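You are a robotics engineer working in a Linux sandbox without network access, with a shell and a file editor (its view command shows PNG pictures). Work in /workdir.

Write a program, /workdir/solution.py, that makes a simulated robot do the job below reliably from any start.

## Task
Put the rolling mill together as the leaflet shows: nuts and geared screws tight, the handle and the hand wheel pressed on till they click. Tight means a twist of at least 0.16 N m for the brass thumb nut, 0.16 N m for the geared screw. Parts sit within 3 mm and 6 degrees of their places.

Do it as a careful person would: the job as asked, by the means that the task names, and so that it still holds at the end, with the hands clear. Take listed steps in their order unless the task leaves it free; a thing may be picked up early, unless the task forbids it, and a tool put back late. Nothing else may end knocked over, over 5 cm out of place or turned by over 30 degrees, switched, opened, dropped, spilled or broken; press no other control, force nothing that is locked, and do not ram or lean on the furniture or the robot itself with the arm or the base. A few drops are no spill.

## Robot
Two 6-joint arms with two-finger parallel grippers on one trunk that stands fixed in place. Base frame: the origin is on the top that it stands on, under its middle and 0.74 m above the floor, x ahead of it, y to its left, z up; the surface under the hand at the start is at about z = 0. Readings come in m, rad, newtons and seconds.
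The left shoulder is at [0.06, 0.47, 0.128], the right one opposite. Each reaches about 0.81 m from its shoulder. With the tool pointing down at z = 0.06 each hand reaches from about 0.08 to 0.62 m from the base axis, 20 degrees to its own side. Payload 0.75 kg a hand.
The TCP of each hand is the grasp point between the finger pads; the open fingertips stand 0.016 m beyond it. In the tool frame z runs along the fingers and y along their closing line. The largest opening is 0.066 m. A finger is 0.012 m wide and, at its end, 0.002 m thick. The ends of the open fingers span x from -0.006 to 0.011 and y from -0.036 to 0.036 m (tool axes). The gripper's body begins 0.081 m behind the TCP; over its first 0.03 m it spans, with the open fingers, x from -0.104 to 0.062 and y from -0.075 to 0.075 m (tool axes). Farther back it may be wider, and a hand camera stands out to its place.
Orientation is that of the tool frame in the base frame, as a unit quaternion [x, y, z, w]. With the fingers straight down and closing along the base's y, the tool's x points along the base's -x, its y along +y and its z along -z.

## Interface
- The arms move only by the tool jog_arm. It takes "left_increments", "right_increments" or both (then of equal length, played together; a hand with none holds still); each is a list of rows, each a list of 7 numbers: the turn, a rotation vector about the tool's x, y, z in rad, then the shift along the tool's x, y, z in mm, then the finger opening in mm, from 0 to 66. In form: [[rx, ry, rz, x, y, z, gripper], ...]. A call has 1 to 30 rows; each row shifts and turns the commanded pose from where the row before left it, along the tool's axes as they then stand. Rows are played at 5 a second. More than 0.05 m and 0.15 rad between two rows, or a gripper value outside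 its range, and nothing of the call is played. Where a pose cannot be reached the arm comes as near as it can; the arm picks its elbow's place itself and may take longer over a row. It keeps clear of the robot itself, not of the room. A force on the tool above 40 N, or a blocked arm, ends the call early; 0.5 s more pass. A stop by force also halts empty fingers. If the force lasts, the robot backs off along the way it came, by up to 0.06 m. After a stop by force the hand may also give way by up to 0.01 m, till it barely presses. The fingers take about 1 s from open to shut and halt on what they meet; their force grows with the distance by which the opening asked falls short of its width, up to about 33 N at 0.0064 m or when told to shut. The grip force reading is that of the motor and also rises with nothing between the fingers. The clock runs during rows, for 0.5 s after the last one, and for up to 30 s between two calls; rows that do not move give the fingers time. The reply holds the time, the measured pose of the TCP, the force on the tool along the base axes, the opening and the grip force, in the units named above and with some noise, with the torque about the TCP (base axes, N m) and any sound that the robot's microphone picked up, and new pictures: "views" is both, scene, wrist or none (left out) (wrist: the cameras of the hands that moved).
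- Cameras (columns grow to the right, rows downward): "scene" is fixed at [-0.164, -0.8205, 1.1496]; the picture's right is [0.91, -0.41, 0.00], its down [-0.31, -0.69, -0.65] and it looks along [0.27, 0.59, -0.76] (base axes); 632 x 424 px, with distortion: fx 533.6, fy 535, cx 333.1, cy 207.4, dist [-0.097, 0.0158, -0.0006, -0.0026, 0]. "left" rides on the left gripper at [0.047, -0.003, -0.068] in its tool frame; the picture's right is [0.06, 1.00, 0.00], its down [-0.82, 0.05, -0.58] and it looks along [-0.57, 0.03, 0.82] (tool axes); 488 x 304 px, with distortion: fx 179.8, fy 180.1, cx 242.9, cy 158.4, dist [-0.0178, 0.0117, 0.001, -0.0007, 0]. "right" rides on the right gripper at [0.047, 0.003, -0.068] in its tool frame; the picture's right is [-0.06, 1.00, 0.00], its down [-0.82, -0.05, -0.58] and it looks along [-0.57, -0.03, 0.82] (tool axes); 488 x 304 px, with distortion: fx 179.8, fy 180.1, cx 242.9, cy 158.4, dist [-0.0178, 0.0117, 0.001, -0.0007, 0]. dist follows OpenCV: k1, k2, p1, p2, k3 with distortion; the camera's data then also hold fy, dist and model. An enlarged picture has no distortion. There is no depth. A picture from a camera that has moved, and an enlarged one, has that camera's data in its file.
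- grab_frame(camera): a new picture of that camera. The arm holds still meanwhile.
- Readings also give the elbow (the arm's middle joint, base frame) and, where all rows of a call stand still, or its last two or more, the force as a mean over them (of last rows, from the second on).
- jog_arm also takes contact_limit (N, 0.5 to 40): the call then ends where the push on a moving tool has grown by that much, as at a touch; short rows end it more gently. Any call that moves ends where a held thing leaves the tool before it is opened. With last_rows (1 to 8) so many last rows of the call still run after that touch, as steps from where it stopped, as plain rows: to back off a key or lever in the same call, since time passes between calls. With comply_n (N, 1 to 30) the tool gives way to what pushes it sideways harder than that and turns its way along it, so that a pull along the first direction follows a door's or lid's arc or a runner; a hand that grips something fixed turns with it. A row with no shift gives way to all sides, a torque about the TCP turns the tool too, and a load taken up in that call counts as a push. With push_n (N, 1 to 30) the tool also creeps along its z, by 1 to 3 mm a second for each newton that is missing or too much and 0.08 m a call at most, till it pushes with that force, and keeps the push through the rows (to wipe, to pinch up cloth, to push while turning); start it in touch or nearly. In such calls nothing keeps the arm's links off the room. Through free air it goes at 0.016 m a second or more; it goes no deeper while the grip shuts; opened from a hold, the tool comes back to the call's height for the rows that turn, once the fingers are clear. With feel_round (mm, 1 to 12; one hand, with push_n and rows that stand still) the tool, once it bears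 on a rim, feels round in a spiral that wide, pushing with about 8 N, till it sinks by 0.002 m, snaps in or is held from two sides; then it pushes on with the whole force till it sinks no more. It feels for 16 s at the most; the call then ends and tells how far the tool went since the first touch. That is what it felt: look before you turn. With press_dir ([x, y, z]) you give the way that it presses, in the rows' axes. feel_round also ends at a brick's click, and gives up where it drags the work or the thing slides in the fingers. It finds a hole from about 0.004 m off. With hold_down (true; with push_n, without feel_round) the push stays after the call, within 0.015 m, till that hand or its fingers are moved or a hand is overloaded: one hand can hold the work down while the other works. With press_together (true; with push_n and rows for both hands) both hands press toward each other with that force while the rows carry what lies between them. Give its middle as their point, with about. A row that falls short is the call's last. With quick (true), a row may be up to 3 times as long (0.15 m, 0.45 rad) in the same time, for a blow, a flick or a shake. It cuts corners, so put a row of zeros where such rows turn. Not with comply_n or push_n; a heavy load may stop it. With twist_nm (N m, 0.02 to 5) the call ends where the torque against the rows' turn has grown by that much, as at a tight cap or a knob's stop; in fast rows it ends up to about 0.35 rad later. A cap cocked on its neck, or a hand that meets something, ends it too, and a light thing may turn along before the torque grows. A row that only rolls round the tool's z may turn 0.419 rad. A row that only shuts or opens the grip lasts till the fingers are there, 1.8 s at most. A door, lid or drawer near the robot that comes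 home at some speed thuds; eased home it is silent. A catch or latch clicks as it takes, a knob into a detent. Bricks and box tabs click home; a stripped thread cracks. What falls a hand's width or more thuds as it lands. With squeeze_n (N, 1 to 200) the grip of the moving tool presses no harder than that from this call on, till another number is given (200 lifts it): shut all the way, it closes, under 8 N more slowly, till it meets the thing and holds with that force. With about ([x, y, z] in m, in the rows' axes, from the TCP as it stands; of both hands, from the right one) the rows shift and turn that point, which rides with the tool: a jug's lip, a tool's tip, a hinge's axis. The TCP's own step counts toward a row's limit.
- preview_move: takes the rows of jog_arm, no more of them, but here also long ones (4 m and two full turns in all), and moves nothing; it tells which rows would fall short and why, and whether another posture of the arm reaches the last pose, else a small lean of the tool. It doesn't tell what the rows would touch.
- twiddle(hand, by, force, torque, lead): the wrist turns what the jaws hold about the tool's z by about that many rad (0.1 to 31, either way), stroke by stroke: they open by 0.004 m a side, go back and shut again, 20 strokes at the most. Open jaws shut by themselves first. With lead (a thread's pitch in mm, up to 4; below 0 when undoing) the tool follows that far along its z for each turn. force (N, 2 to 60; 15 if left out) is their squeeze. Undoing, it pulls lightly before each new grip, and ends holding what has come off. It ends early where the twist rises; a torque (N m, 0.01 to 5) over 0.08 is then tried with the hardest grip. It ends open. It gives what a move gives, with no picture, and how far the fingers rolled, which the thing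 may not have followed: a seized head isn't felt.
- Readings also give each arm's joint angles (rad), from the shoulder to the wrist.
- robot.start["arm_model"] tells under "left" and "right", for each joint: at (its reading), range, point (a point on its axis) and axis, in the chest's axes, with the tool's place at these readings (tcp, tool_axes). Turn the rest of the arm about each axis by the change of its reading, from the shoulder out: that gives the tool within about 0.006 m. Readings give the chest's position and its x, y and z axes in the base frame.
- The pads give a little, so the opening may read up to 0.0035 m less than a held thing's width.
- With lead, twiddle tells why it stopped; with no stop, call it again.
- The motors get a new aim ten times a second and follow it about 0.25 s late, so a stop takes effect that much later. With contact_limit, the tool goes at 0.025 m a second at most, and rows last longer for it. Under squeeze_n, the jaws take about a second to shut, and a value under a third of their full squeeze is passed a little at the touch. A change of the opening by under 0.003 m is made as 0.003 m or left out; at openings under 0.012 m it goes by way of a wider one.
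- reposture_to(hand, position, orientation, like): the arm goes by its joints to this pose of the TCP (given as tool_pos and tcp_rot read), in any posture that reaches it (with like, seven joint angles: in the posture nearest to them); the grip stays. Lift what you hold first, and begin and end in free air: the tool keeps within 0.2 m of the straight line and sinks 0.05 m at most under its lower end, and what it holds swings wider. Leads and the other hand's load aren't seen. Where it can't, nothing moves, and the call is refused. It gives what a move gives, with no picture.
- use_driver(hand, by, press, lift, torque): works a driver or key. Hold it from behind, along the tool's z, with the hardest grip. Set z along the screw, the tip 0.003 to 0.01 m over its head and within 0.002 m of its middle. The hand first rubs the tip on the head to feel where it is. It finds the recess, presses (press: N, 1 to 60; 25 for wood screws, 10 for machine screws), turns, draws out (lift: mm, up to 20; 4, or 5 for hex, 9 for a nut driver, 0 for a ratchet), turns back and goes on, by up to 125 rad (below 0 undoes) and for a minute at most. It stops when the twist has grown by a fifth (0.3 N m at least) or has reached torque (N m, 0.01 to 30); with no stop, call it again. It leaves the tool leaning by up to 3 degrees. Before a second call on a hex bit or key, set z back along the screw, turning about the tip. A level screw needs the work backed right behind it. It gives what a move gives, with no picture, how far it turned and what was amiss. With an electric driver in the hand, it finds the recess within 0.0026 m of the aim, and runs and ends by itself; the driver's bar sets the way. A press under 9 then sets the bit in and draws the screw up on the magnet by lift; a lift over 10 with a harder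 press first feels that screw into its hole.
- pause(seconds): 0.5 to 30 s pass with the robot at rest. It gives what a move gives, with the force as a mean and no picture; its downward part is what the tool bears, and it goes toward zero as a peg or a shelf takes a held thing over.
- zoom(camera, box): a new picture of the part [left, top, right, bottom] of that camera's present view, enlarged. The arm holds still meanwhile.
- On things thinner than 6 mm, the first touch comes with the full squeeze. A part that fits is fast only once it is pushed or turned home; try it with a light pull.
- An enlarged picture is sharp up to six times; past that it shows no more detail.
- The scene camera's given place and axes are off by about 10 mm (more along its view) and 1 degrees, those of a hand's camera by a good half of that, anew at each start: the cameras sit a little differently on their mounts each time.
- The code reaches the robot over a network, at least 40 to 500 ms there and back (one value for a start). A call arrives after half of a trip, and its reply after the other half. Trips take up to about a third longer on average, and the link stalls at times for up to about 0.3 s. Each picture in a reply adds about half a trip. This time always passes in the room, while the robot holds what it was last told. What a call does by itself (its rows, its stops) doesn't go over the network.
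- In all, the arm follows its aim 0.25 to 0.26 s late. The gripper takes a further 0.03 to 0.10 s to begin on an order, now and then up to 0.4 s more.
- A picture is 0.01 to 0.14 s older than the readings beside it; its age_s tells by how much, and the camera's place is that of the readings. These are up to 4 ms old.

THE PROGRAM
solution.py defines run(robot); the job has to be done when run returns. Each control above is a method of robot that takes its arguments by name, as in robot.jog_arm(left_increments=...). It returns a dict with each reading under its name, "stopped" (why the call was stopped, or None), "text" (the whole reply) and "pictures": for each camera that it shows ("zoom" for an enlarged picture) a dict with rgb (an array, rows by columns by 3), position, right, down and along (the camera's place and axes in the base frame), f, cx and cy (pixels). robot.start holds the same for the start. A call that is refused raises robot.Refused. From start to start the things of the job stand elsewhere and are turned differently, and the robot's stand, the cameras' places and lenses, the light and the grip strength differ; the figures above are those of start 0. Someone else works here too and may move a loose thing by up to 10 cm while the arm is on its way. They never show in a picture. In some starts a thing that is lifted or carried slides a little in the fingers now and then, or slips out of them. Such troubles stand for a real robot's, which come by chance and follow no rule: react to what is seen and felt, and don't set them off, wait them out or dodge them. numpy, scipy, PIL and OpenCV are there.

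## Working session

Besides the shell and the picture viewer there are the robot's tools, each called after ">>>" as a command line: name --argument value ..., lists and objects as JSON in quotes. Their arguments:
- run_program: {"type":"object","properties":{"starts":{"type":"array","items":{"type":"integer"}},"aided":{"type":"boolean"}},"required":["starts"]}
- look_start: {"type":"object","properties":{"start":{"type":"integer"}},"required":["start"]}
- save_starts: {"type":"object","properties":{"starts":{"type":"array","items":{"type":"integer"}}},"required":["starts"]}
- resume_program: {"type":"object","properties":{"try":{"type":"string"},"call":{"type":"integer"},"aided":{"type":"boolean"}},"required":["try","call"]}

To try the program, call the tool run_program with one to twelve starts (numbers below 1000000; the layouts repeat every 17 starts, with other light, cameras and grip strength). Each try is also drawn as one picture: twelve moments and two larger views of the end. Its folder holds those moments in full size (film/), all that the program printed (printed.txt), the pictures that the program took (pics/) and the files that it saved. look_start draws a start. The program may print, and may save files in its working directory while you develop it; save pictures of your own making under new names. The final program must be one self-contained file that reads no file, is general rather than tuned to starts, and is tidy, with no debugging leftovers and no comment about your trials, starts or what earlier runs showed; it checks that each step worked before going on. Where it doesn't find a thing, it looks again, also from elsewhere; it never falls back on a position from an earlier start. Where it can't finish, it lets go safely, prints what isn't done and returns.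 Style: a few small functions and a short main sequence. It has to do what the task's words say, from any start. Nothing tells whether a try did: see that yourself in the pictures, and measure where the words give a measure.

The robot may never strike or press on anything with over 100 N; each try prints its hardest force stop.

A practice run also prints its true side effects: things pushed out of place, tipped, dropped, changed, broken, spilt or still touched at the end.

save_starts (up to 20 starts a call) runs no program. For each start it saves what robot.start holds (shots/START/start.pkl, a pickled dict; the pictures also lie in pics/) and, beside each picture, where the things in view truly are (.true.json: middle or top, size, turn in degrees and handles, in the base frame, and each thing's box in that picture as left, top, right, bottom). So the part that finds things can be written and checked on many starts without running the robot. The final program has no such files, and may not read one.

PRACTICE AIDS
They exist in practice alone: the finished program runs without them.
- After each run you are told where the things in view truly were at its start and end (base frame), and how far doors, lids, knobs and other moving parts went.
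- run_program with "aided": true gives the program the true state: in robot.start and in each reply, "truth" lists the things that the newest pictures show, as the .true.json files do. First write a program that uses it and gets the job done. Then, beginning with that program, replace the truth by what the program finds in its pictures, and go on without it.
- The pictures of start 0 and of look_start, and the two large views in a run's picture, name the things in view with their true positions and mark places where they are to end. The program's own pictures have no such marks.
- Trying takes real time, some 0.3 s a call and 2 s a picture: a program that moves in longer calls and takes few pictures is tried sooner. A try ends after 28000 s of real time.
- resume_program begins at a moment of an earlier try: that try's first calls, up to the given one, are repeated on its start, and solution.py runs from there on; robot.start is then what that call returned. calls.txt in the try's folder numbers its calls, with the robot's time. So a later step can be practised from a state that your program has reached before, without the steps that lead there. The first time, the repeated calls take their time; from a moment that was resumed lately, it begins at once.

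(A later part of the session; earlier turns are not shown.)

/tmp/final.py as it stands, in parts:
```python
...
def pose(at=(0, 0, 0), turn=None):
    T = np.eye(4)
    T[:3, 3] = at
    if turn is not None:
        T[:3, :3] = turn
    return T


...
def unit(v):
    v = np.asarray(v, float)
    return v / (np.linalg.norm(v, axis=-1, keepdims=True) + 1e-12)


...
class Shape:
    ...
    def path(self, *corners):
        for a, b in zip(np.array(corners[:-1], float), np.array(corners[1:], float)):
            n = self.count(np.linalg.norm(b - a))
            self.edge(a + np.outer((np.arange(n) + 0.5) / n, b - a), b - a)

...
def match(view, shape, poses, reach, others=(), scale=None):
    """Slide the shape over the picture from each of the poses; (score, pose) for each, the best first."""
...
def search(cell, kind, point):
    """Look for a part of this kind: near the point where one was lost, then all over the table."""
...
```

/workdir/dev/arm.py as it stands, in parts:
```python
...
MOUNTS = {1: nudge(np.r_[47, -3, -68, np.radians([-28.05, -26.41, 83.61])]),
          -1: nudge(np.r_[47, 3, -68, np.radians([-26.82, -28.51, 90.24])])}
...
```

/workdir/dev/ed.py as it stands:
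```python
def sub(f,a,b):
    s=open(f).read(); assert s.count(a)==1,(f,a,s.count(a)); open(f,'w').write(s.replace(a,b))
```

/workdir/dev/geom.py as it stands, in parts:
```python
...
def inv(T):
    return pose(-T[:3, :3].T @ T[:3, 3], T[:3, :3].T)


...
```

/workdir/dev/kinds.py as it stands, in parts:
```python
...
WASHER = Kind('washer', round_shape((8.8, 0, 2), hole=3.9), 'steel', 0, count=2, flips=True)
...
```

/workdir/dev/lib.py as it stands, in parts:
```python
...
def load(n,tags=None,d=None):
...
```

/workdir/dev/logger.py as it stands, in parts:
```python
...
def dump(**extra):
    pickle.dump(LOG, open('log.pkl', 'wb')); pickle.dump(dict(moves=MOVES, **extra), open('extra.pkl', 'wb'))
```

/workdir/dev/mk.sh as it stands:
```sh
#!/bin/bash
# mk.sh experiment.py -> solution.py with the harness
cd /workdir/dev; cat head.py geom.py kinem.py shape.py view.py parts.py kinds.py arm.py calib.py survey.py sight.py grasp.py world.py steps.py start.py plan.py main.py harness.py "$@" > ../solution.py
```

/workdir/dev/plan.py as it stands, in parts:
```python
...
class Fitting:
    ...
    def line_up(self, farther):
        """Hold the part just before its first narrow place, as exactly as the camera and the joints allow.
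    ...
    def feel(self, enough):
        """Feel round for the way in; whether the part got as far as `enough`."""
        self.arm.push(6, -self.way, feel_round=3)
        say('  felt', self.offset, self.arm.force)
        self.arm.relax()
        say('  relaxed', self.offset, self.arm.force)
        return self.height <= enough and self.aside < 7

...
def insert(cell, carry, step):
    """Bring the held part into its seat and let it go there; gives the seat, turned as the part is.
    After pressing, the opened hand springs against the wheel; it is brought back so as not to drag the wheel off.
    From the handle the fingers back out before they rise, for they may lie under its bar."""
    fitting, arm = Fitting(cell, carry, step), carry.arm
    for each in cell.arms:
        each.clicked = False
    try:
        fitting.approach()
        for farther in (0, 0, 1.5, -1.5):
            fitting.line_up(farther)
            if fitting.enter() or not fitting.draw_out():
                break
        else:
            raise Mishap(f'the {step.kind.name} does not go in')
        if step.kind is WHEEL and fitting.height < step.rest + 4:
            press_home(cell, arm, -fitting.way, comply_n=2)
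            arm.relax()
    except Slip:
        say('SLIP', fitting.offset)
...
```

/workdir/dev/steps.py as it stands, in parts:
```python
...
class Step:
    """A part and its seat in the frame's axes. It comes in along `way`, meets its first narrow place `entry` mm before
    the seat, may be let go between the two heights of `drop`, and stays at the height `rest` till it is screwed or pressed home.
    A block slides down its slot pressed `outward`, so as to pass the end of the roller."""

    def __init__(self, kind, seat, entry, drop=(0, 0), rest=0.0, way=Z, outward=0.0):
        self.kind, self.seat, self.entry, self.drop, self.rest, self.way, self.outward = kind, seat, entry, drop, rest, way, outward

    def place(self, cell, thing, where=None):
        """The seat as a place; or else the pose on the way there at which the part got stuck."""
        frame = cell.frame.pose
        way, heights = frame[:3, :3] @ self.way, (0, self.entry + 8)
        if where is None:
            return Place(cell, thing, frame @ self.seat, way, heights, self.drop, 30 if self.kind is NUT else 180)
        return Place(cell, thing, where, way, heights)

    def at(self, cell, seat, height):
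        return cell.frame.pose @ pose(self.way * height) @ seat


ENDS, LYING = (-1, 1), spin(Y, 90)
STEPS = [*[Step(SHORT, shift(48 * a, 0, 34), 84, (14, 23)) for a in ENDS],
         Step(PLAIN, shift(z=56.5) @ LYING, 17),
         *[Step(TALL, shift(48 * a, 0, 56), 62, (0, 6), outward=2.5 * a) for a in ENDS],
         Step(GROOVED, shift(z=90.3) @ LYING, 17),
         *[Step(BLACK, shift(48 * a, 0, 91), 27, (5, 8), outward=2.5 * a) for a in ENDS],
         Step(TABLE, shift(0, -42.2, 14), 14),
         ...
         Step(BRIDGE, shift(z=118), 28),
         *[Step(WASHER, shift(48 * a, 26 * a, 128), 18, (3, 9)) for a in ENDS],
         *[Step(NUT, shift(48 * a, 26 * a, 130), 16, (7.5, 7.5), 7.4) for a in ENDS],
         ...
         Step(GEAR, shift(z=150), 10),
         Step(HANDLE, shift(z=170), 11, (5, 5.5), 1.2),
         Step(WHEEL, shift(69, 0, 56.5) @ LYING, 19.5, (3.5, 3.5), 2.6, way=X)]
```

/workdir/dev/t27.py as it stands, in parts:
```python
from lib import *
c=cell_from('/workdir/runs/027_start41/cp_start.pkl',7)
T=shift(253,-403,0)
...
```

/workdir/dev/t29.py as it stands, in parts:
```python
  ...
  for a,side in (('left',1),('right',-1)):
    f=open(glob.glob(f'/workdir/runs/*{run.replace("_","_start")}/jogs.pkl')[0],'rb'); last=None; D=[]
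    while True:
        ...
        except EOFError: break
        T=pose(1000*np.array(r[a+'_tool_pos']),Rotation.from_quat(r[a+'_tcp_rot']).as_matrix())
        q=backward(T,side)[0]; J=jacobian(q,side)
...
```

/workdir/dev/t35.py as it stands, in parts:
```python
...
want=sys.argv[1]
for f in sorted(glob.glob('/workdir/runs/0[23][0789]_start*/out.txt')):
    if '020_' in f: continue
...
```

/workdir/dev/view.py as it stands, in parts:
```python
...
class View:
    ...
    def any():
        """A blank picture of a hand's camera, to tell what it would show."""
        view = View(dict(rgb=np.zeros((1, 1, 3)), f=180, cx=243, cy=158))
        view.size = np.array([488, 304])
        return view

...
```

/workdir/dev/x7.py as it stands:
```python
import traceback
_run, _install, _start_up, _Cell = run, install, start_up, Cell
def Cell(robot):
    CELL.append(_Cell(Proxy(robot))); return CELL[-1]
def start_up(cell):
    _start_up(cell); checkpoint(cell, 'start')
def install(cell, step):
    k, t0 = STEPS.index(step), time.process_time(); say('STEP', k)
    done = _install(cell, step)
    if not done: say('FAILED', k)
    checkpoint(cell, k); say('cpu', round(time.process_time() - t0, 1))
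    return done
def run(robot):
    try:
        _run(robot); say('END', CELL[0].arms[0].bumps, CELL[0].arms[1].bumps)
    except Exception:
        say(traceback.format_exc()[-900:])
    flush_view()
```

```bash
cd /workdir/dev; cat start.py | sed -n 60,169p; cat sight.py
```

```text
    seen, covariance = cell.calibration.expect(arm, True)
    doubt = min(15, 3 * np.degrees(np.sqrt(covariance[5, 5])) + 1.5)
    view, others = arm.zoom_on(apply(seen, FRAME.shape.skin), 9 + doubt), [arm.fingers()]
    poses = [spin(unit(apply(seen, FRAME.shape.ball[0])), turn) @ seen for turn in np.linspace(-doubt, doubt, 1 + 2 * int(doubt / 1.5))]
    got, info, share = fit_frame(view, poses, view.f * 0.22)
    if share < 0.6:
        say('frame look failed', share)
        return None
    cell.calibration.learn(arm, got, info, True)
    keys = [view.fit(keys_shape(), T, spread(0.3, 0.1), others + [(FRAME.shape, T)], (2.5,))[2] for T in (got, got @ spin(Z, 180))]
    say(arm.name, 'frame', round(share, 2), dif(got, seen), np.round(keys, 2))
    return keys[0] - keys[1]


def calibrate_joints(cell, arm):
    """Look at the frame from postures that differ as much as they can."""
    done, votes = [arm.q], []
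    while len(votes) < 5:
        if len(done) > 12:
            raise Mishap(f'the {arm.name} camera does not make out the frame')
        poses = [T for T in look_poses(arm, apply(cell.calibration.frame, (0, 0, 60)), 270, slopes=(10, 25, 40), row=85)
                 if abs(arm.joints(T)[5]) < 2.2 and cell.room(T, OPEN) > 10]
        unlike = np.min([np.linalg.norm((arm.joints(np.array(poses)) - q) * [2, 1, 1, 1, 1.5, 0.6], axis=1) for q in done], axis=0)
        cell.travel(arm, poses[unlike.argmax()])
        done.append(arm.q)
        vote = frame_look(cell, arm)
        votes += [] if vote is None else [vote]
    if sum(votes) < 0:
        cell.calibration.state[26] += np.pi


def overview(cell, turn=0):
    """Pictures from above of all the table that the arms reach; each turn takes them from other places."""
    dx, dy, heading = ((0, 0, 0), (40, 45, 25), (-25, -45, -25))[turn % 3]
    views = [look_at(cell, arm, (x + dx, y + dy, 0), 365, (heading * arm.side, 0, -30 * arm.side))
             for arm, columns in zip(cell.arms, ((70, 250, 430), (-50, -230, -410))) for y, way in zip(columns, (-1, 1, -1))
             for x in (90, 230, 370, 510, 630)[:5 if turn else 4][::way]]
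    return [view for view in views if view]


def start_up(cell):
    """Calibrate both arms and find all things."""
    unseen = Thing(UNSEEN, np.eye(4))
    cell.things.append(unseen)
    for arm in cell.arms:
        cell.park(arm)
        calibrate_camera(cell.calibration, arm)
    first = find_frame(cell)
    for arm in sorted(cell.arms, key=lambda each: each is not first):
        calibrate_joints(cell, arm)
    cell.frame = Thing(FRAME, cell.calibration.frame)
    cell.frame.sure = True
    views = overview(cell)
    fixtures, wall = find_fixtures(views, cell.frame)
    cell.place_wall(wall)
    say('wall', wall)
    cell.things.remove(unseen)
    cell.things, cell.boards = cell.things + [cell.frame] + fixtures, fixtures[:2]
    cell.things += find_parts(views, cell.missing(), cell.things, cell.boards)
    say('world', [(t.kind.name, t.middle.round().tolist(), round(t.share, 2)) for t in cell.things], 'missing', [k.name for k in cell.missing()])


def look_round(cell, point, turn):
    """Two pictures of the table round a point; each turn takes them from other sides."""
    arm = cell.arms[int(point[1] < 0)]
    sides = (((0, (0, 10, 20, 30, 40)), (-70, (20, 30, 40))), ((60, (15, 25, 35)), (-120, (15, 25, 35))))[turn]
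    views = [look_at(cell, arm, (*point[:2], 0), 290, np.array([0, -30, 30, -60, 60]) + heading * arm.side, slopes) for heading, slopes in sides]
    return [view for view in views if view]


def confirm(cell, thing):
    """Look at a sighting from close by, and if in doubt from another side too; whether the part is there."""
    arm, sighting = cell.arms[int(thing.middle[1] < 0)], Thing(thing.kind, thing.pose)
    cell.things.append(thing)
    for elsewhere in (False, True):
        if not cell.view_from_best(arm, thing, elsewhere) or cell.identify(arm, thing, 0.58) or thing.share < 0.35:
            break
    cell.things.remove(thing)
    if not thing.sure:
        cell.doubted.append(sighting)
    return thing.sure


def survey_anew(cell, check):
    """Look over all the table and find the loose parts afresh; those that do not show are kept as they were known."""
    cell.surveys += 1
    views, old = overview(cell, cell.surveys), [thing for thing in cell.loose() if thing.kind in PARTS and not thing.sure]
    known = [thing for thing in cell.things if thing not in old]
    found = find_parts(views, cell.missing() + [thing.kind for thing in old], known, cell.boards, cell.doubted, check)
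    cell.things = known + found
    for thing in old:
        if thing.kind in cell.missing() and all(np.linalg.norm(thing.middle - other.middle) > 15 for other in found):
            cell.things.append(thing)
    say('survey', cell.surveys, [(t.kind.name, t.middle.round().tolist(), round(t.share, 2), round(angle(t.pose[:3, 2], Z))) for t in found], 'missing', [k.name for k in cell.missing()])


def search(cell, kind, point):
    """Look for a part of this kind: near the point where one was lost, then all over the table."""
    views, check = [], lambda thing: thing.kind is not kind or confirm(cell, thing)
    for turn in range(2 * (point is None), 5):
        if turn < 2:
            views += look_round(cell, point, turn)
            found = find_parts(views, [kind], cell.things, cell.boards, cell.doubted, check)
            cell.things += found
            say('search', turn, [(t.kind.name, t.middle.round().tolist(), round(t.share, 2), round(angle(t.pose[:3, 2], Z))) for t in found])
        else:
            survey_anew(cell, check)
        if any(thing.kind is kind and (thing.sure or turn > 1) for thing in cell.loose()):
            return

# ---------------------------------------------------------------- close looks

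def refine(view, kind, start, prior, covariance, others, reaches):
    """Fit a part. Its edges are chamfered, so its size in the picture tells its distance only roughly."""
    middle, radius = kind.look.ball
    ray = np.r_[(middle - inv(prior)[:3, 3]) * 0.3 / radius, 0, 0, 0]
    covariance = covariance + np.outer(ray, ray)
    got, info, share = view.fit(kind.look, start, covariance, others, reaches, prior)
    return got @ nudge(-ray * (ray @ np.linalg.solve(covariance, step_of(inv(prior) @ got)))), info, share


def track(view, kind, seen, covariance, others, reach):
    """Fit a thing that should show at about `seen`, give or take `reach` mm: (pose, information, share of edges met)."""
    pixels = view.f * reach / np.linalg.norm(apply(seen, kind.look.ball[0]))
    poses = [seen @ spin(Z, phase) for phase in kind.phases]
    starts = poses + [start for _, start in match(view, kind.look, poses, min(pixels, 120), others)[:2]]
    got, info, share = max((refine(view, kind, start, unspun(kind, start, seen, True), covariance, others, (10, 6, 4, 2.5))
                            for start in starts), key=lambda fit: fit[2])
    return unspun(kind, got, seen), info, share


def unspun(kind, T, like, back=False):
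    """A round thing's pose T, turned about its axis to match another pose; with `back`, that one turned to match T."""
    R = inv(T) @ like
    turn = 0 if kind.turn else np.degrees(np.arctan2(R[1, 0] - R[0, 1], R[0, 0] + R[1, 1]))
    return like @ spin(Z, -turn) if back else T @ spin(Z, turn)


def recognise(view, kinds, believed, hiding, boards, reach=22.0):
    """The best account of what lies where a thing is believed to be, over these kinds and all their rests."""
    camera, others, middle = view.camera, view.blockers(hiding), believed.middle
    things = []
    for mm, degrees, favour in (((4, 4, 0.8), 3, 1.1), (4, 8, 0.85)):
        seen, _, share = track(view, believed.kind, inv(camera) @ believed.pose, lying(believed.kind, believed.pose, mm, degrees), others, 10)
        if share > 0.6 or view.has_colour(believed.kind, seen, others):
            things.append(appraised(view, believed.kind, seen, share, others, favour))
    for kind in kinds:
        for rest in kind.rests:
            usual = rest is kind.rests[0]
            ways = [settled(kind, shift(*middle[:2]) @ spin(Z, heading) @ rest, boards)[0][0] for heading in kind.headings(rest, 12)]
            pixels = view.f * reach / np.linalg.norm(middle - camera[:3, 3])
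            for _, seen in match(view, kind.rough, [inv(camera) @ T for T in ways], pixels, others)[:3 if usual else 2]:
                wanted, ray = apply(ways[0], kind.shape.ball[0]), apply(camera @ seen, kind.shape.ball[0]) - camera[:3, 3]
                T = shift(*camera[:3, 3] + ray * (wanted[2] - camera[2, 3]) / ray[2] - wanted) @ nearest(ways, camera @ seen)
                for T, covariance in settled(kind, T, boards):
                    if view.has_colour(kind, inv(camera) @ T, others):
                        seen, _, share = refine(view, kind, *[inv(camera) @ T] * 2, covariance + lying(kind, T, (1, 1, 0.5), (1, 1, 4)), others, (14, 9, 6, 4, 2.5))
                        things.append(appraised(view, kind, seen, share, others, 1 if usual else 0.85))
    best = max(things, key=lambda thing: thing.evidence, default=None)
    if best and best.kind is GUARD and best.pose[2, 2] > 0.8:
        best.pose = camera @ facing(view, inv(camera) @ best.pose, others)
    if best and best.kind in (SHORT, TALL, BLACK, NUT):
        best = max([best, *rivals(view, best, kinds, others)], key=lambda thing: thing.explains * (1.12 if thing is best else 1))
    return best


def rivals(view, thing, kinds, others):
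    """The part turned over, and its twin, fitted to the same outline as far as the table leaves room for them."""
    for kind in kinds:
        top = kind.shape.bounds[1, 2]
        for z, flip in itertools.product({0, thing.kind.shape.bounds[1, 2] - top}, (False, True)):
            T = thing.pose @ shift(z=z + flip * top) @ spin(X, 180 * flip)
            if (kind is not thing.kind or flip) and apply(T, kind.shape.points)[:, 2].min() > -4:
                seen, _, share = refine(view, kind, *[inv(view.camera) @ T] * 2, lying(kind, T, 1.5, 2), others, (9, 6, 4, 2.5))
                yield appraised(view, kind, seen, share, others, 1)


def facing(view, seen, others):
    """The standing guard's pose, turned round if its colour fills that outline better: its edges hardly tell front from back."""
    poses = [seen, seen @ spin(Z, 180)]
    (red, _, blue), covers = view.colours(GUARD.shape, poses, others, 61)
    like, unlike = (np.abs(red - blue - np.median((red - blue)[where])) for where in (covers[0] & covers[1], ~covers[0] & ~covers[1]))
    say('  facing', [int(((like < unlike) == cover)[covers[0] != covers[1]].sum()) for cover in covers])
    return poses[np.argmax([((like < unlike) == cover).sum() for cover in covers])]


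def nearest(poses, T):
    return min(poses, key=lambda each: angle_between(each, T))


def appraised(view, kind, seen, share, others, favour):
    thing = Thing(kind, view.camera @ seen)
    length = len(view.edges(kind.look, seen, others, 5000)[0]) * kind.look.pitch
    thing.share, thing.evidence, thing.explains = share, favour * (share - 0.3) * length ** 0.35, (share - 0.5) * length
    return thing
```

```bash
cd /workdir/dev; export OMP_NUM_THREADS=1 OPENBLAS_NUM_THREADS=1; cat > t36.py <<'E'
from lib import *
from collections import defaultdict
np.set_printoptions(precision=2,suppress=True,linewidth=200)
R=defaultdict(list)
for d in sorted(glob.glob('/workdir/runs/02[789]_start*')+glob.glob('/workdir/runs/03*_start*')):
    if not os.path.exists(d+'/cp_start.pkl'): continue
    c=pickle.load(open(d+'/cp_start.pkl','rb')); F=[T for n,T,_,_ in c['world'] if n=='frame'][0]
    f=open(d+'/jogs.pkl','rb'); J={}
    while True:
        try: n,name,k,r=pickle.load(f)
        except EOFError: break
        J[n]=r
    cur=None; eps=[]
    for l in open(d+'/out.txt',errors='replace'):
        m=re.match(r'\[(\d+) ',l)
        if not m: continue
        n=int(m[1])
        if 'STEP' in l: step=int(l.split()[-1])
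        if 'PLAN' in l: cur=dict(step=step,arm='left' if ' left ' in l else 'right',ev=[],d=d); eps.append(cur)
        elif cur and re.search(r'  (sink|felt|relaxed|near) ',l):
            v=np.array([float(x) for x in l.split('[')[2].split(']')[0].split()])
            while n not in J: n-=1
            T=pose(np.zeros(3),Rotation.from_quat(J[n][cur['arm']+'_tcp_rot']).as_matrix())
            way=STEPS[cur['step']].way; a=(inv(F)@T@MOUNTS[1 if cur['arm']=='left' else -1])[:3,2]; a=unit(a-(a@way)*way)
            cur['ev'].append((l.split('] ',1)[1].split()[0],np.array([v@a,v@np.cross(a,way),v@way])))
        elif cur and ('MISHAP' in l or 'SLIP' in l): cur['bad']=1
    for e in eps:
        if e['ev'] and 'bad' not in e: R[STEPS[e['step']].kind.name].append(e)
pickle.dump(dict(R),open('/tmp/eps.pkl','wb'))
for k,es in R.items():
    direct=np.array([e['ev'][-1][1] for e in es if not any(x[0]=='felt' for x in e['ev'])])
    fe=[e for e in es if any(x[0]=='felt' for x in e['ev'])]
    stuck=np.array([e['ev'][[x[0] for x in e['ev']].index('felt')-1][1] for e in fe]).reshape(-1,3); end=np.array([e['ev'][-1][1] for e in fe]).reshape(-1,3)
    print(k.ljust(15),len(direct),direct.mean(0),direct.std(0)[:2],'| stuck',len(fe),*([stuck.mean(0),stuck.std(0)[:2],'end',end.mean(0),end.std(0)[:2]] if fe else []))
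E
python t36.py
```

```text
short bearing   76 [ 0.41  0.23 11.98] [0.42 0.48] | stuck 1 [-0.65 -0.84 81.32] [0. 0.] end [ 0.55 -0.28  5.78] [0. 0.]
plain roller    32 [ 0.08 -0.1   0.67] [0.77 0.41] | stuck 6 [ 0.19 -0.35  8.04] [0.42 0.34] end [-0.58 -0.26  1.26] [1.54 1.18]
tall bearing    73 [0.28 0.04 0.24] [0.57 0.6 ] | stuck 3 [-0.47 -0.1  28.88] [0.27 0.4 ] end [0.25 0.37 1.07] [0.08 0.32]
grooved roller  32 [ 0.14 -0.14 -0.56] [0.57 0.36] | stuck 6 [ 0.84 -0.22 11.85] [0.88 0.19] end [ 0.58 -0.32 -0.86] [1.69 0.43]
pressure block  74 [ 0.2  -0.01  5.25] [0.54 0.6 ] | stuck 2 [ 1.18 -0.47 24.48] [0.16 1.07] end [0.04 0.02 3.83] [0.81 0.14]
feed table      36 [ 0.32  0.38 -0.71] [0.53 0.76] | stuck 2 [-0.25  0.9   7.12] [0.38 0.16] end [-0.08  0.57 -0.69] [0.12 0.28]
gear guard      37 [ 0.29 -0.06 -0.33] [0.7  0.49] | stuck 1 [ 4.01  0.74 12.95] [0. 0.] end [-1.09 -0.56 -1.34] [0. 0.]
bridge          26 [0.44 0.06 1.24] [0.53 0.51] | stuck 4 [-0.02 -0.18 29.11] [0.83 0.87] end [0.62 0.25 1.53] [0.23 0.68]
washer          33 [ 0.65 -0.19  3.63] [0.41 0.41] | stuck 26 [ 0.02  0.04 16.61] [0.5  0.66] end [ 1.62 -0.13  3.27] [0.89 0.41]
thumb nut       46 [-0.24 -0.11  8.12] [0.53 0.31] | stuck 11 [ 0.71 -0.05 15.5 ] [1.29 0.79] end [-0.27 -0.14  6.32] [1.11 0.51]
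geared screw    52 [-0.15 -0.17 10.49] [0.64 0.38] | stuck 6 [ 1.61  0.43 18.32] [1.2  1.08] end [ 0.01 -0.32 10.1 ] [2.28 0.2 ]
brass gear      15 [-0.18  0.1   0.69] [0.49 0.46] | stuck 13 [ 0.28  0.25 10.25] [0.41 0.79] end [-0.24  0.18  0.72] [0.63 0.32]
handle          20 [ 0.52 -0.16  4.31] [0.59 0.45] | stuck 6 [ 0.31 -0.51  9.58] [0.37 0.83] end [0.71 0.17 4.29] [0.89 1.13]
hand wheel      18 [ 0.26 -0.14  2.4 ] [0.33 0.42] | stuck 10 [ 2.8  -0.78 18.18] [1.31 0.69] end [ 0.74 -0.49  1.11] [0.62 0.6 ]
```

```bash
cd /workdir/dev; for n in 85 86 87 88 90 93 97 98 99 100 101; do echo "== $n"; grep -aE "pulled|STEP 1[3-9]|inspect" ../runs/030_start$n/out.txt | awk '/STEP 13/{on=1} on' | python -c "
import sys,re
out=[];last=None
for l in sys.stdin:
    if 'STEP' in l:
        if last: out.append(last)
        last=None; out.append('|'+l.split()[-1])
    elif 'pulled' in l:
        f=float(l.split('pulled')[1].split()[0]); v=eval('['+l.split('[')[2].split(']')[0]+']'); out.append('%.2f'%(max(v)-f))
    else: last='i'+str([round(float(x),1) for x in l.split('[')[2].split(']')[0].split()]).replace(' ','')
print(' '.join(out+[last]))"; done
```

```text
== 85
|13 0.22 0.25 i[-0.1,-0.3,0.1] |14 0.26 i[0.4,-0.2,0.5] |15 0.32 i[-0.2,-0.3,0.2] |16 0.31 i[-0.3,-0.1,-0.0] |17 i[-0.8,-0.7,-0.1] |18 i[-0.7,-0.7,-0.2] |19 i[-0.3,-0.7,-0.1]
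== 86
|13 0.26 i[0.0,-0.6,0.5] |14 0.21 0.25 i[0.2,-0.2,0.9] |15 0.26 i[-0.1,-0.3,-0.2] |16 0.27 i[-0.1,0.3,-0.2] |17 i[-0.3,-0.4,1.2] |18 i[-0.4,0.1,0.1] |19 i[0.4,0.8,0.1]
== 87
|13 0.24 0.26 i[-0.2,-0.7,0.8] |14 0.21 0.26 i[0.6,0.3,1.1] |15 0.26 i[-0.1,-0.2,-0.0] |16 0.26 i[0.2,0.3,0.6] |17 i[0.0,-0.0,1.1] |18 i[-0.3,0.2,0.5] |19 i[-0.3,-0.2,-0.2]
== 88
|13 0.28 i[-0.3,-0.7,0.7] |14 0.26 i[0.2,0.1,-0.0] |15 0.29 i[0.1,-0.2,-0.5] |16 0.26 i[0.4,-0.1,0.4] |17 i[0.2,-0.1,-0.3] |18 i[-0.1,0.5,0.6] |19 i[-0.7,-0.3,-0.2]
== 90
|13 0.26 i[-0.5,-0.1,1.2] |14 0.18 0.26 i[0.0,0.8,0.6] |15 0.26 i[-0.0,-0.4,-0.3] |16 0.26 i[0.7,-0.1,0.6] |17 i[0.4,0.0,0.9] |18 i[-0.6,0.4,1.7] |19 i[0.0,-0.6,-0.3]
== 93
|13 0.31 i[-0.3,-0.2,-0.3] |14 0.05 0.28 i[0.7,0.0,1.2] |15 0.27 i[-0.1,-0.3,0.1] |16 0.26 i[0.1,0.0,-0.1] |17 i[-0.6,-0.7,1.7] |18 i[-0.2,0.3,1.0] |19 i[-0.0,-1.1,-0.0]
== 97
|13 0.26 i[-0.7,-0.3,-0.1] |14 0.25 i[0.3,0.4,1.4] |15 0.25 i[0.1,-0.1,-0.1] |16 0.26 i[0.5,-0.1,-0.3] |17 i[-0.1,-0.3,1.5] |18 i[0.1,0.4,0.1] |19 i[0.1,0.6,-0.1]
== 98
|13 0.25 i[-0.1,-0.7,1.2] |14 0.06 0.22 0.26 i[-0.0,0.2,-0.4] |15 0.29 i[0.0,-0.5,0.4] |16 0.28 i[0.4,0.0,0.1] |17 i[-0.4,-0.4,0.5] |18 i[-0.3,-0.6,0.7] |19 i[-0.3,-0.5,-0.0]
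== 99
|13 0.19 0.26 i[0.1,-0.2,0.6] |14 0.04 0.27 i[-0.0,0.2,-0.4] |15 0.25 i[-0.1,-0.2,0.2] |16 0.26 i[0.3,0.1,0.5] |17 i[-0.9,-0.6,0.0] |18 i[-0.8,-0.6,0.6] |19 i[-0.8,-0.4,-0.2]
== 100
|13 0.20 0.26 i[-0.3,-0.7,1.6] |14 0.26 i[-0.0,0.1,-0.3] |15 0.29 i[-0.1,-0.3,-0.1] |16 0.28 i[0.5,-0.1,-0.1] |17 i[0.3,-0.2,-0.6] |18 i[-0.4,-0.1,1.1] |19 i[-0.8,-0.3,-0.1]
== 101
|13 0.21 0.23 0.26 i[-0.7,-0.5,-0.5] |14 0.09 0.27 i[0.7,0.0,1.5] |15 0.28 i[-0.2,-0.3,-0.1] |16 0.27 i[0.3,0.0,-0.3] |17 i[0.5,-0.4,2.0] |18 i[0.6,0.7,0.6] |19 i[-0.7,-0.0,0.0]
```

```bash
cd /workdir/dev; python - <<'E'
import cv2,numpy as np
ims=[]
for n in (85,86,87,88,90,93,97,98,99,100,101):
    im=cv2.imread(f'/workdir/runs/030_start{n}/film.png'); 
    import glob
    last=sorted(glob.glob(f'/workdir/runs/030_start{n}/views/*.jpg'))[-2]
    v=cv2.resize(cv2.imread(last),(488,304)); cv2.putText(v,str(n),(420,290),0,.8,(0,0,255),2); ims.append(v)
ims.append(np.zeros_like(ims[0]))
cv2.imwrite('/workdir/pics/m.png',np.vstack([np.hstack(ims[i:i+4]) for i in range(0,12,4)]))
E
```

```text
(no output)
```

View /workdir/pics/m.png

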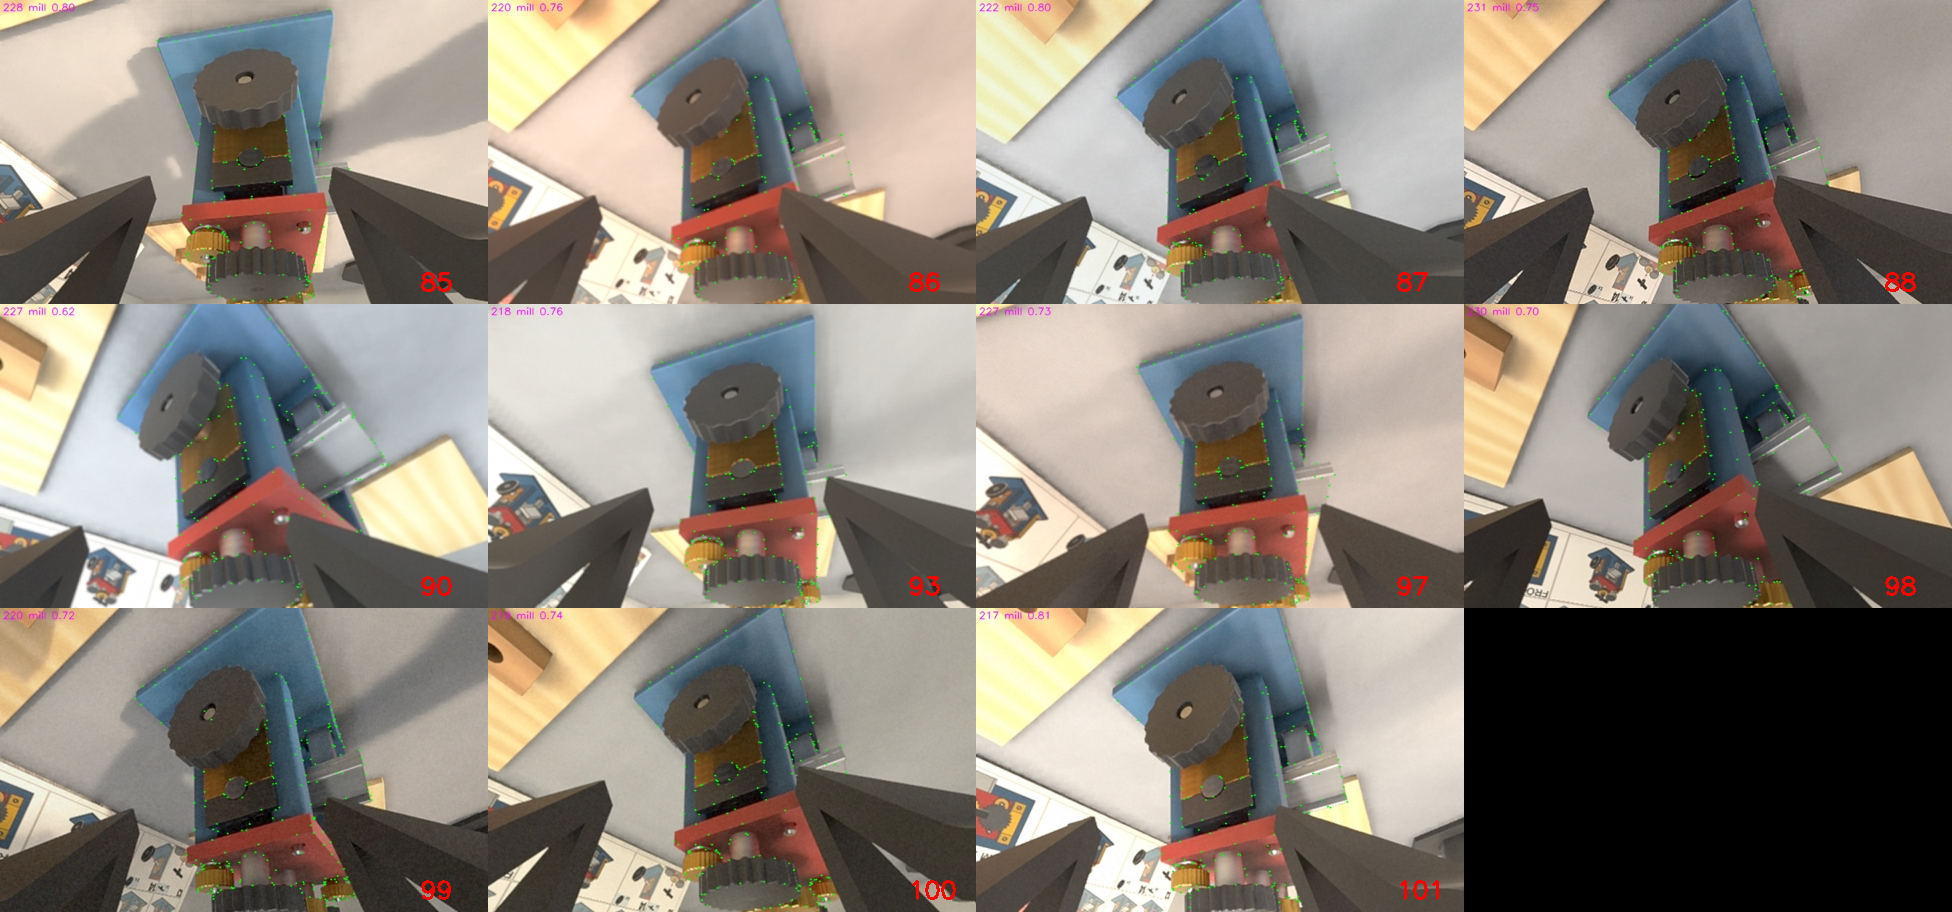

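```bash
cd /workdir/dev; export OMP_NUM_THREADS=1 OPENBLAS_NUM_THREADS=1; mkdir -p old/v30; cp *.py old/v30/; cat > e32.py <<'E'
import ed
ed.sub('steps.py', '''    A block slides down its slot pressed `outward`, so as to pass the end of the roller."""

    def __init__(self, kind, seat, entry, drop=(0, 0), rest=0.0, way=Z, outward=0.0):
        self.kind, self.seat, self.entry, self.drop, self.rest, self.way, self.outward = kind, seat, entry, drop, rest, way, outward
''', '''    A block slides down its slot pressed `outward`, so as to pass the end of the roller. A small part with rounded edges
    seems farther from the camera than it is, and is aimed so much `farther`."""

    def __init__(self, kind, seat, entry, drop=(0, 0), rest=0.0, way=Z, outward=0.0, farther=0.0):
        self.kind, self.seat, self.entry, self.drop, self.rest = kind, seat, entry, drop, rest
        self.way, self.outward, self.farther = way, outward, farther
''')
ed.sub('steps.py', "18, (3, 9)) for a in ENDS]", "18, (3, 9), farther=1.0) for a in ENDS]")
ed.sub('steps.py', "11, (5, 5.5), 1.2)", "11, (5, 5.5), 1.2, farther=0.5)")
ed.sub('plan.py', '''        for farther in (0, 0, 1.5, -1.5):
            fitting.line_up(farther)
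''', '''        for farther in (0, 0, 1.5, -1.5, 0):
            fitting.line_up(step.farther + farther)
''')
ed.sub('plan.py', '''        """Feel round for the way in; whether the part got as far as `enough`."""
''', '''        """Feel round for the way in; whether the part got as far as `enough`. Pressed far off its middle, a washer would tip."""
        if self.thing.kind is WASHER and self.height > self.step.entry - 3.5 and self.aside > 1.5:
            return False
''')
E
PYTHONPATH=. python e32.py; ./mk.sh x7.py; time python dry.py 1 FAIL MISHAP Error END Trace | tail; cat survey.py | sed -n 95,266p
```

```text
Not done: thumb nut, thumb nut, geared screw, geared screw, brass gear, handle, hand wheel
[1010 0s v161] FAILED 13
[1014 0s v161] END 0 0
            others = view.blockers(hiding)
            shown.append((len(view.edges(kind.look, seen, others, 5000)[0]) * kind.look.pitch + 1, view, inv(view.camera), others))
    shown = sorted(shown, key=lambda each: -each[0])[:most]
    hues = sum(view.has_colour(kind, back @ T, others) for _, view, back, others in shown)
    if not hues:
        return thing
    for allowed, reaches in ((covariance, (reach, reach * 0.6, 2.5)), (lying(kind, T, 1.0, 1.0), (2.5, 2.5))):
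        T, stiff, pull, shares = thing.pose, np.linalg.inv(allowed), np.zeros(6), []
        for _, view, back, others in shown:
            got, info, share = view.fit(kind.look, back @ T, allowed, others, reaches)
            weight = share ** 2 * np.linalg.inv(np.linalg.inv(info + 1e-6 * np.eye(6)) + lying(kind, T, 1.0, 0.4))
            stiff, pull = stiff + weight, pull + weight @ step_of(inv(back @ T) @ got)
            shares.append(share)
        thing.pose = T @ nudge(np.linalg.solve(stiff, pull))
        thing.share = np.average(shares, weights=[each[0] ** 2 * (share + 0.01) for each, share in zip(shown, shares)])
        thing.share -= 0.12 * (hues < len(shown) / 3)
        thing.evidence = (thing.share - 0.42) * np.sqrt(shown[0][0])
        if thing.share < 0.42:
            break
    return thing


def on_board(boards, points):
    return np.any([(np.abs(apply(inv(board.pose), points)[..., :2]) < 135).all(-1) for board in boards], axis=0)


def settled(kind, T, boards):
    """(pose, covariance) for the ways in which a thing may rest about there: flat, or leaning on a board's edge."""
    middle = apply(T, kind.shape.ball[0])
    flat = shift(z=BOARD * on_board(boards, middle) - apply(T, kind.shape.points)[:, 2].min()) @ T
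    ways = [(flat, lying(kind, flat, (3, 3, 0.8), (1, 1, 6)))]
    for board in boards:
        local = apply(inv(board.pose), middle)
        axis = int(abs(local[1]) > abs(local[0]))
        if -4 < abs(local[axis]) - 135 < 0.8 * kind.shape.ball[1] and abs(local[1 - axis]) < 150:
            along = np.cross(Z, board.pose[:3, axis] * np.sign(local[axis]))
            for lean in (12, 20, 28):
                T = pose(middle) @ spin(along, lean) @ pose(-middle) @ flat
                T = shift(z=-apply(T, kind.shape.points)[:, 2].min()) @ T
                ways.append((T, lying(kind, T, (3, 3, 1.5), (4, 4, 6))))
    return [(T @ spin(Z, phase), covariance) for T, covariance in ways for phase in kind.phases]


def clash(part, other):
    """Whether a part would take up the same room as another thing."""
    T, shape = inv(other.pose) @ part.pose, part.kind.shape
    return other.kind.shape.depth(apply(T, 0.7 * shape.skin + 0.3 * shape.ball[0])).max() > 0.5 or other.kind.shape.gap(shape, T) < -4


def find_fixtures(views, frame):
    """The two boards, the leaflet, and the y of the wall's foot."""
    survey, found = Survey(views, [frame]), []
    x, y, _ = np.moveaxis(survey.grid(), 2, 0)
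    for kind, free, turn in ((ROLLER_BOARD, abs(y) < 520, 180), (PARTS_BOARD, abs(y) < 520, 180), (LEAFLET, (x > 450) & (abs(y) < 250), 21)):
        poses = survey.propose(kind, kind.rests[0], 4, free, np.arange(-turn, turn, 1.5), most=200)
        found.append(max((weigh(kind, T, lying(kind, T, (3, 3, 0.5), (0.3, 0.3, 1.5)), views, [frame], 5) for _, T in poses),
                         key=lambda thing: thing.evidence))
    line = (survey.level(0)[0] * (y > 560))[(x[:, 0] > 200) & (x[:, 0] < 640)].mean(0) / 255
    return found, y[0, line.argmax()] if line.max() > 0.15 else NEAREST_WALL


def coloured(kind, proposals, views, hiding):
    """The proposed poses, the likeliest first and eight at most for one spot, at which the views show the kind's colour."""
    spots, sights = np.zeros((0, 2)), [(view, inv(view.camera), view.blockers(hiding)) for view in views]
    for _, T in sorted(proposals, key=lambda each: -each[0]):
        middle = apply(T, kind.shape.ball[0])[:2]
        if (np.linalg.norm(spots - middle, axis=1) < 20).sum() < 8:
            spots = np.vstack([spots, middle])
            if sum(view.has_colour(kind, back @ T, others) for view, back, others in sights) > (len(views) > 4):
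                yield T


def propped(kind, T, things):
    """The pose, raised till the part no longer sinks into any of the things."""
    near = [thing for thing in things if thing.kind.shape.gap(kind.shape, inv(thing.pose) @ T, 1) < 0]
    return next((shift(z=z) @ T for z in range(0, 21, 2)
                 if all(thing.kind.shape.gap(kind.shape, inv(thing.pose) @ shift(z=z) @ T, 1) > -2.5 for thing in near)), T)


class Finder:
    """Finds the wanted parts (a list of kinds) among the known things. Each sighting has to pass `check`,
    and where one has come to nothing before, it has to be the clearer."""

    def __init__(self, views, wanted, known, boards, doubted=(), check=bool):
        self.views, self.wanted, self.known, self.boards, self.found = views, list(wanted), list(known), boards, []
        self.doubted, self.check = doubted, check
        self.tall = [thing for thing in known if thing.kind in (FRAME, LEAFLET, GUARD, ROBOT, WALL)]

    def take(self, candidates, solid, least=0.52):
        for thing in sorted(candidates, key=lambda each: -each.evidence):
            near = max(12, thing.kind.shape.ball[1] / 2)
            doubts = sum(other.kind is thing.kind and np.linalg.norm(other.middle - thing.middle) < near for other in self.doubted)
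            others = [other for other in solid + self.found if other.kind in PARTS or thing.share < 0.8 or self.check is bool]
            if thing.share > least + 0.15 * doubts and thing.kind in self.wanted and not any(clash(thing, other) for other in others) \
                    and self.check(thing):
                self.found.append(thing)
                if thing.kind in self.wanted:
                    self.wanted.remove(thing.kind)

    def free(self):
        """The cells of a survey that lie on the table and over which no part is known."""
        x, y, _ = np.moveaxis(Survey.grid(), 2, 0)
        side = max(thing.pose[1, 3] for thing in self.known if thing.kind is WALL)
        free = ((x < BACK_WALL - 8) & (y > side - TOP_WIDTH) & (y < side - 8) & (np.hypot(x - 60, abs(y) - 470) > 122)).astype(np.uint8)
        for thing in self.known + self.found:
            if thing.kind in PARTS:
                cells = (apply(thing.pose, thing.kind.shape.skin)[:, :2] - Survey.CORNER) / Survey.CELL
                cv2.fillConvexPoly(free, cv2.convexHull(cells[:, ::-1].astype(np.int32)), 0)
        return free

    def in_holders(self):
        places = [(kind, board.pose @ place @ spin(Z, phase)) for board in self.boards for holder, kind, place in HOLDERS
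                  if holder is board.kind and kind in self.wanted for phase in kind.phases]
        self.take([weigh(kind, T, lying(kind, T, (2, 2, 1), 2), self.views, self.tall) for kind, T in places],
                  [thing for thing in self.known if thing not in self.boards])

    def at_rest(self):
        """Parts that lie level, or lean on a board's edge."""
        survey = Survey(self.views, self.tall)
        raised = on_board(self.boards, survey.grid())
        for family in ([BRIDGE], [GUARD], [PLAIN, GROOVED], [SHORT, TALL, GEAR], [BLACK, SCREW, HANDLE, WHEEL], [TABLE], [NUT], [WASHER]):
            candidates, free = [], self.free()
            for kind in (kind for kind in family if kind in self.wanted):
                for rest in kind.rests:
                    usual = rest is kind.rests[0]
                    proposals = survey.propose(kind, rest, 30, free, kind.headings(rest, 10), raised)
                    for T in itertools.islice(coloured(kind, proposals, self.views, self.tall), 5 if usual else 3):
                        for twin in twins(kind) if usual else (kind,):
                            for way in settled(twin, T, self.boards):
                                candidates.append(weigh(twin, *way, self.views, self.tall))
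                                candidates[-1].evidence *= 1 if usual else 0.75
            self.take(candidates, self.known, 0.58)
        self.found = [self.tilted(thing) for thing in self.found]

    def tilted(self, thing):
        """A part that fits only roughly, or the same one leaning a little if that fits much better."""
        kind, middle, others = thing.kind, pose(thing.middle), [other for other in self.known + self.found if other is not thing]
        if thing.share > 0.75 or thing.sure or kind in (PLAIN, GROOVED):
            return thing
        poses = [middle @ spin(spin(Z, way)[:3, 0], 16) @ inv(middle) @ thing.pose for way in range(0, 360, 45)]
        poses = [propped(kind, shift(z=-apply(T, kind.shape.points)[:, 2].min()) @ T, others) for T in poses]
        best = self.fitted(kind, poses, 2)[0]
        say('tilted', kind.name, thing.middle.round(), round(thing.share, 2), round(best.share, 2), round(angle(best.pose[:3, 2], Z)))
        return best if best.share > thing.share + 0.09 else thing

    def fitted(self, kind, poses, count):
        """Parts fitted from the best few of these rough poses, the best first."""
        rough = sorted((weigh(kind, T, lying(kind, T, 3, 7), self.views, self.tall, reach=8) for T in poses), key=lambda each: -each.evidence)
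        return sorted((weigh(kind, thing.pose @ spin(Z, phase), lying(kind, thing.pose, 2, 4), self.views, self.tall)
                       for thing in rough[:count] for phase in kind.phases), key=lambda each: -each.evidence)

    def any_way_up(self):
        """Parts that lie on the frame or are propped up on anything."""
        things, hiding = self.known + self.found, [thing for thing in self.tall if thing.kind is not FRAME]
        survey = Survey(self.views, hiding, [thing for thing in things if thing not in hiding])
        for kind in dict.fromkeys(self.wanted):
            free = self.free()
            proposals = [each for rest in kind.leanings() for each in survey.propose(kind, shift(z=4) @ rest, 12, free, kind.headings(rest, 15), most=40)]
            poses = [propped(kind, shift(z=-4) @ T, things) for T in itertools.islice(coloured(kind, proposals, self.views, self.tall), 150)]
            rough = self.fitted(kind, poses, 5)
            self.take(rough, self.known, 0.56)
            say('odd', kind.name, [(t.middle.round().tolist(), round(float(t.share), 2), round(angle(t.pose[:3, 2], Z))) for t in rough[:5]])


def find_parts(*arguments):
    finder = Finder(*arguments)
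    for stage in (finder.in_holders, finder.at_rest, finder.any_way_up):
        if finder.wanted:
            stage()
    return finder.found


real	0m34.343s
user	0m33.799s
sys	0m0.402s
```

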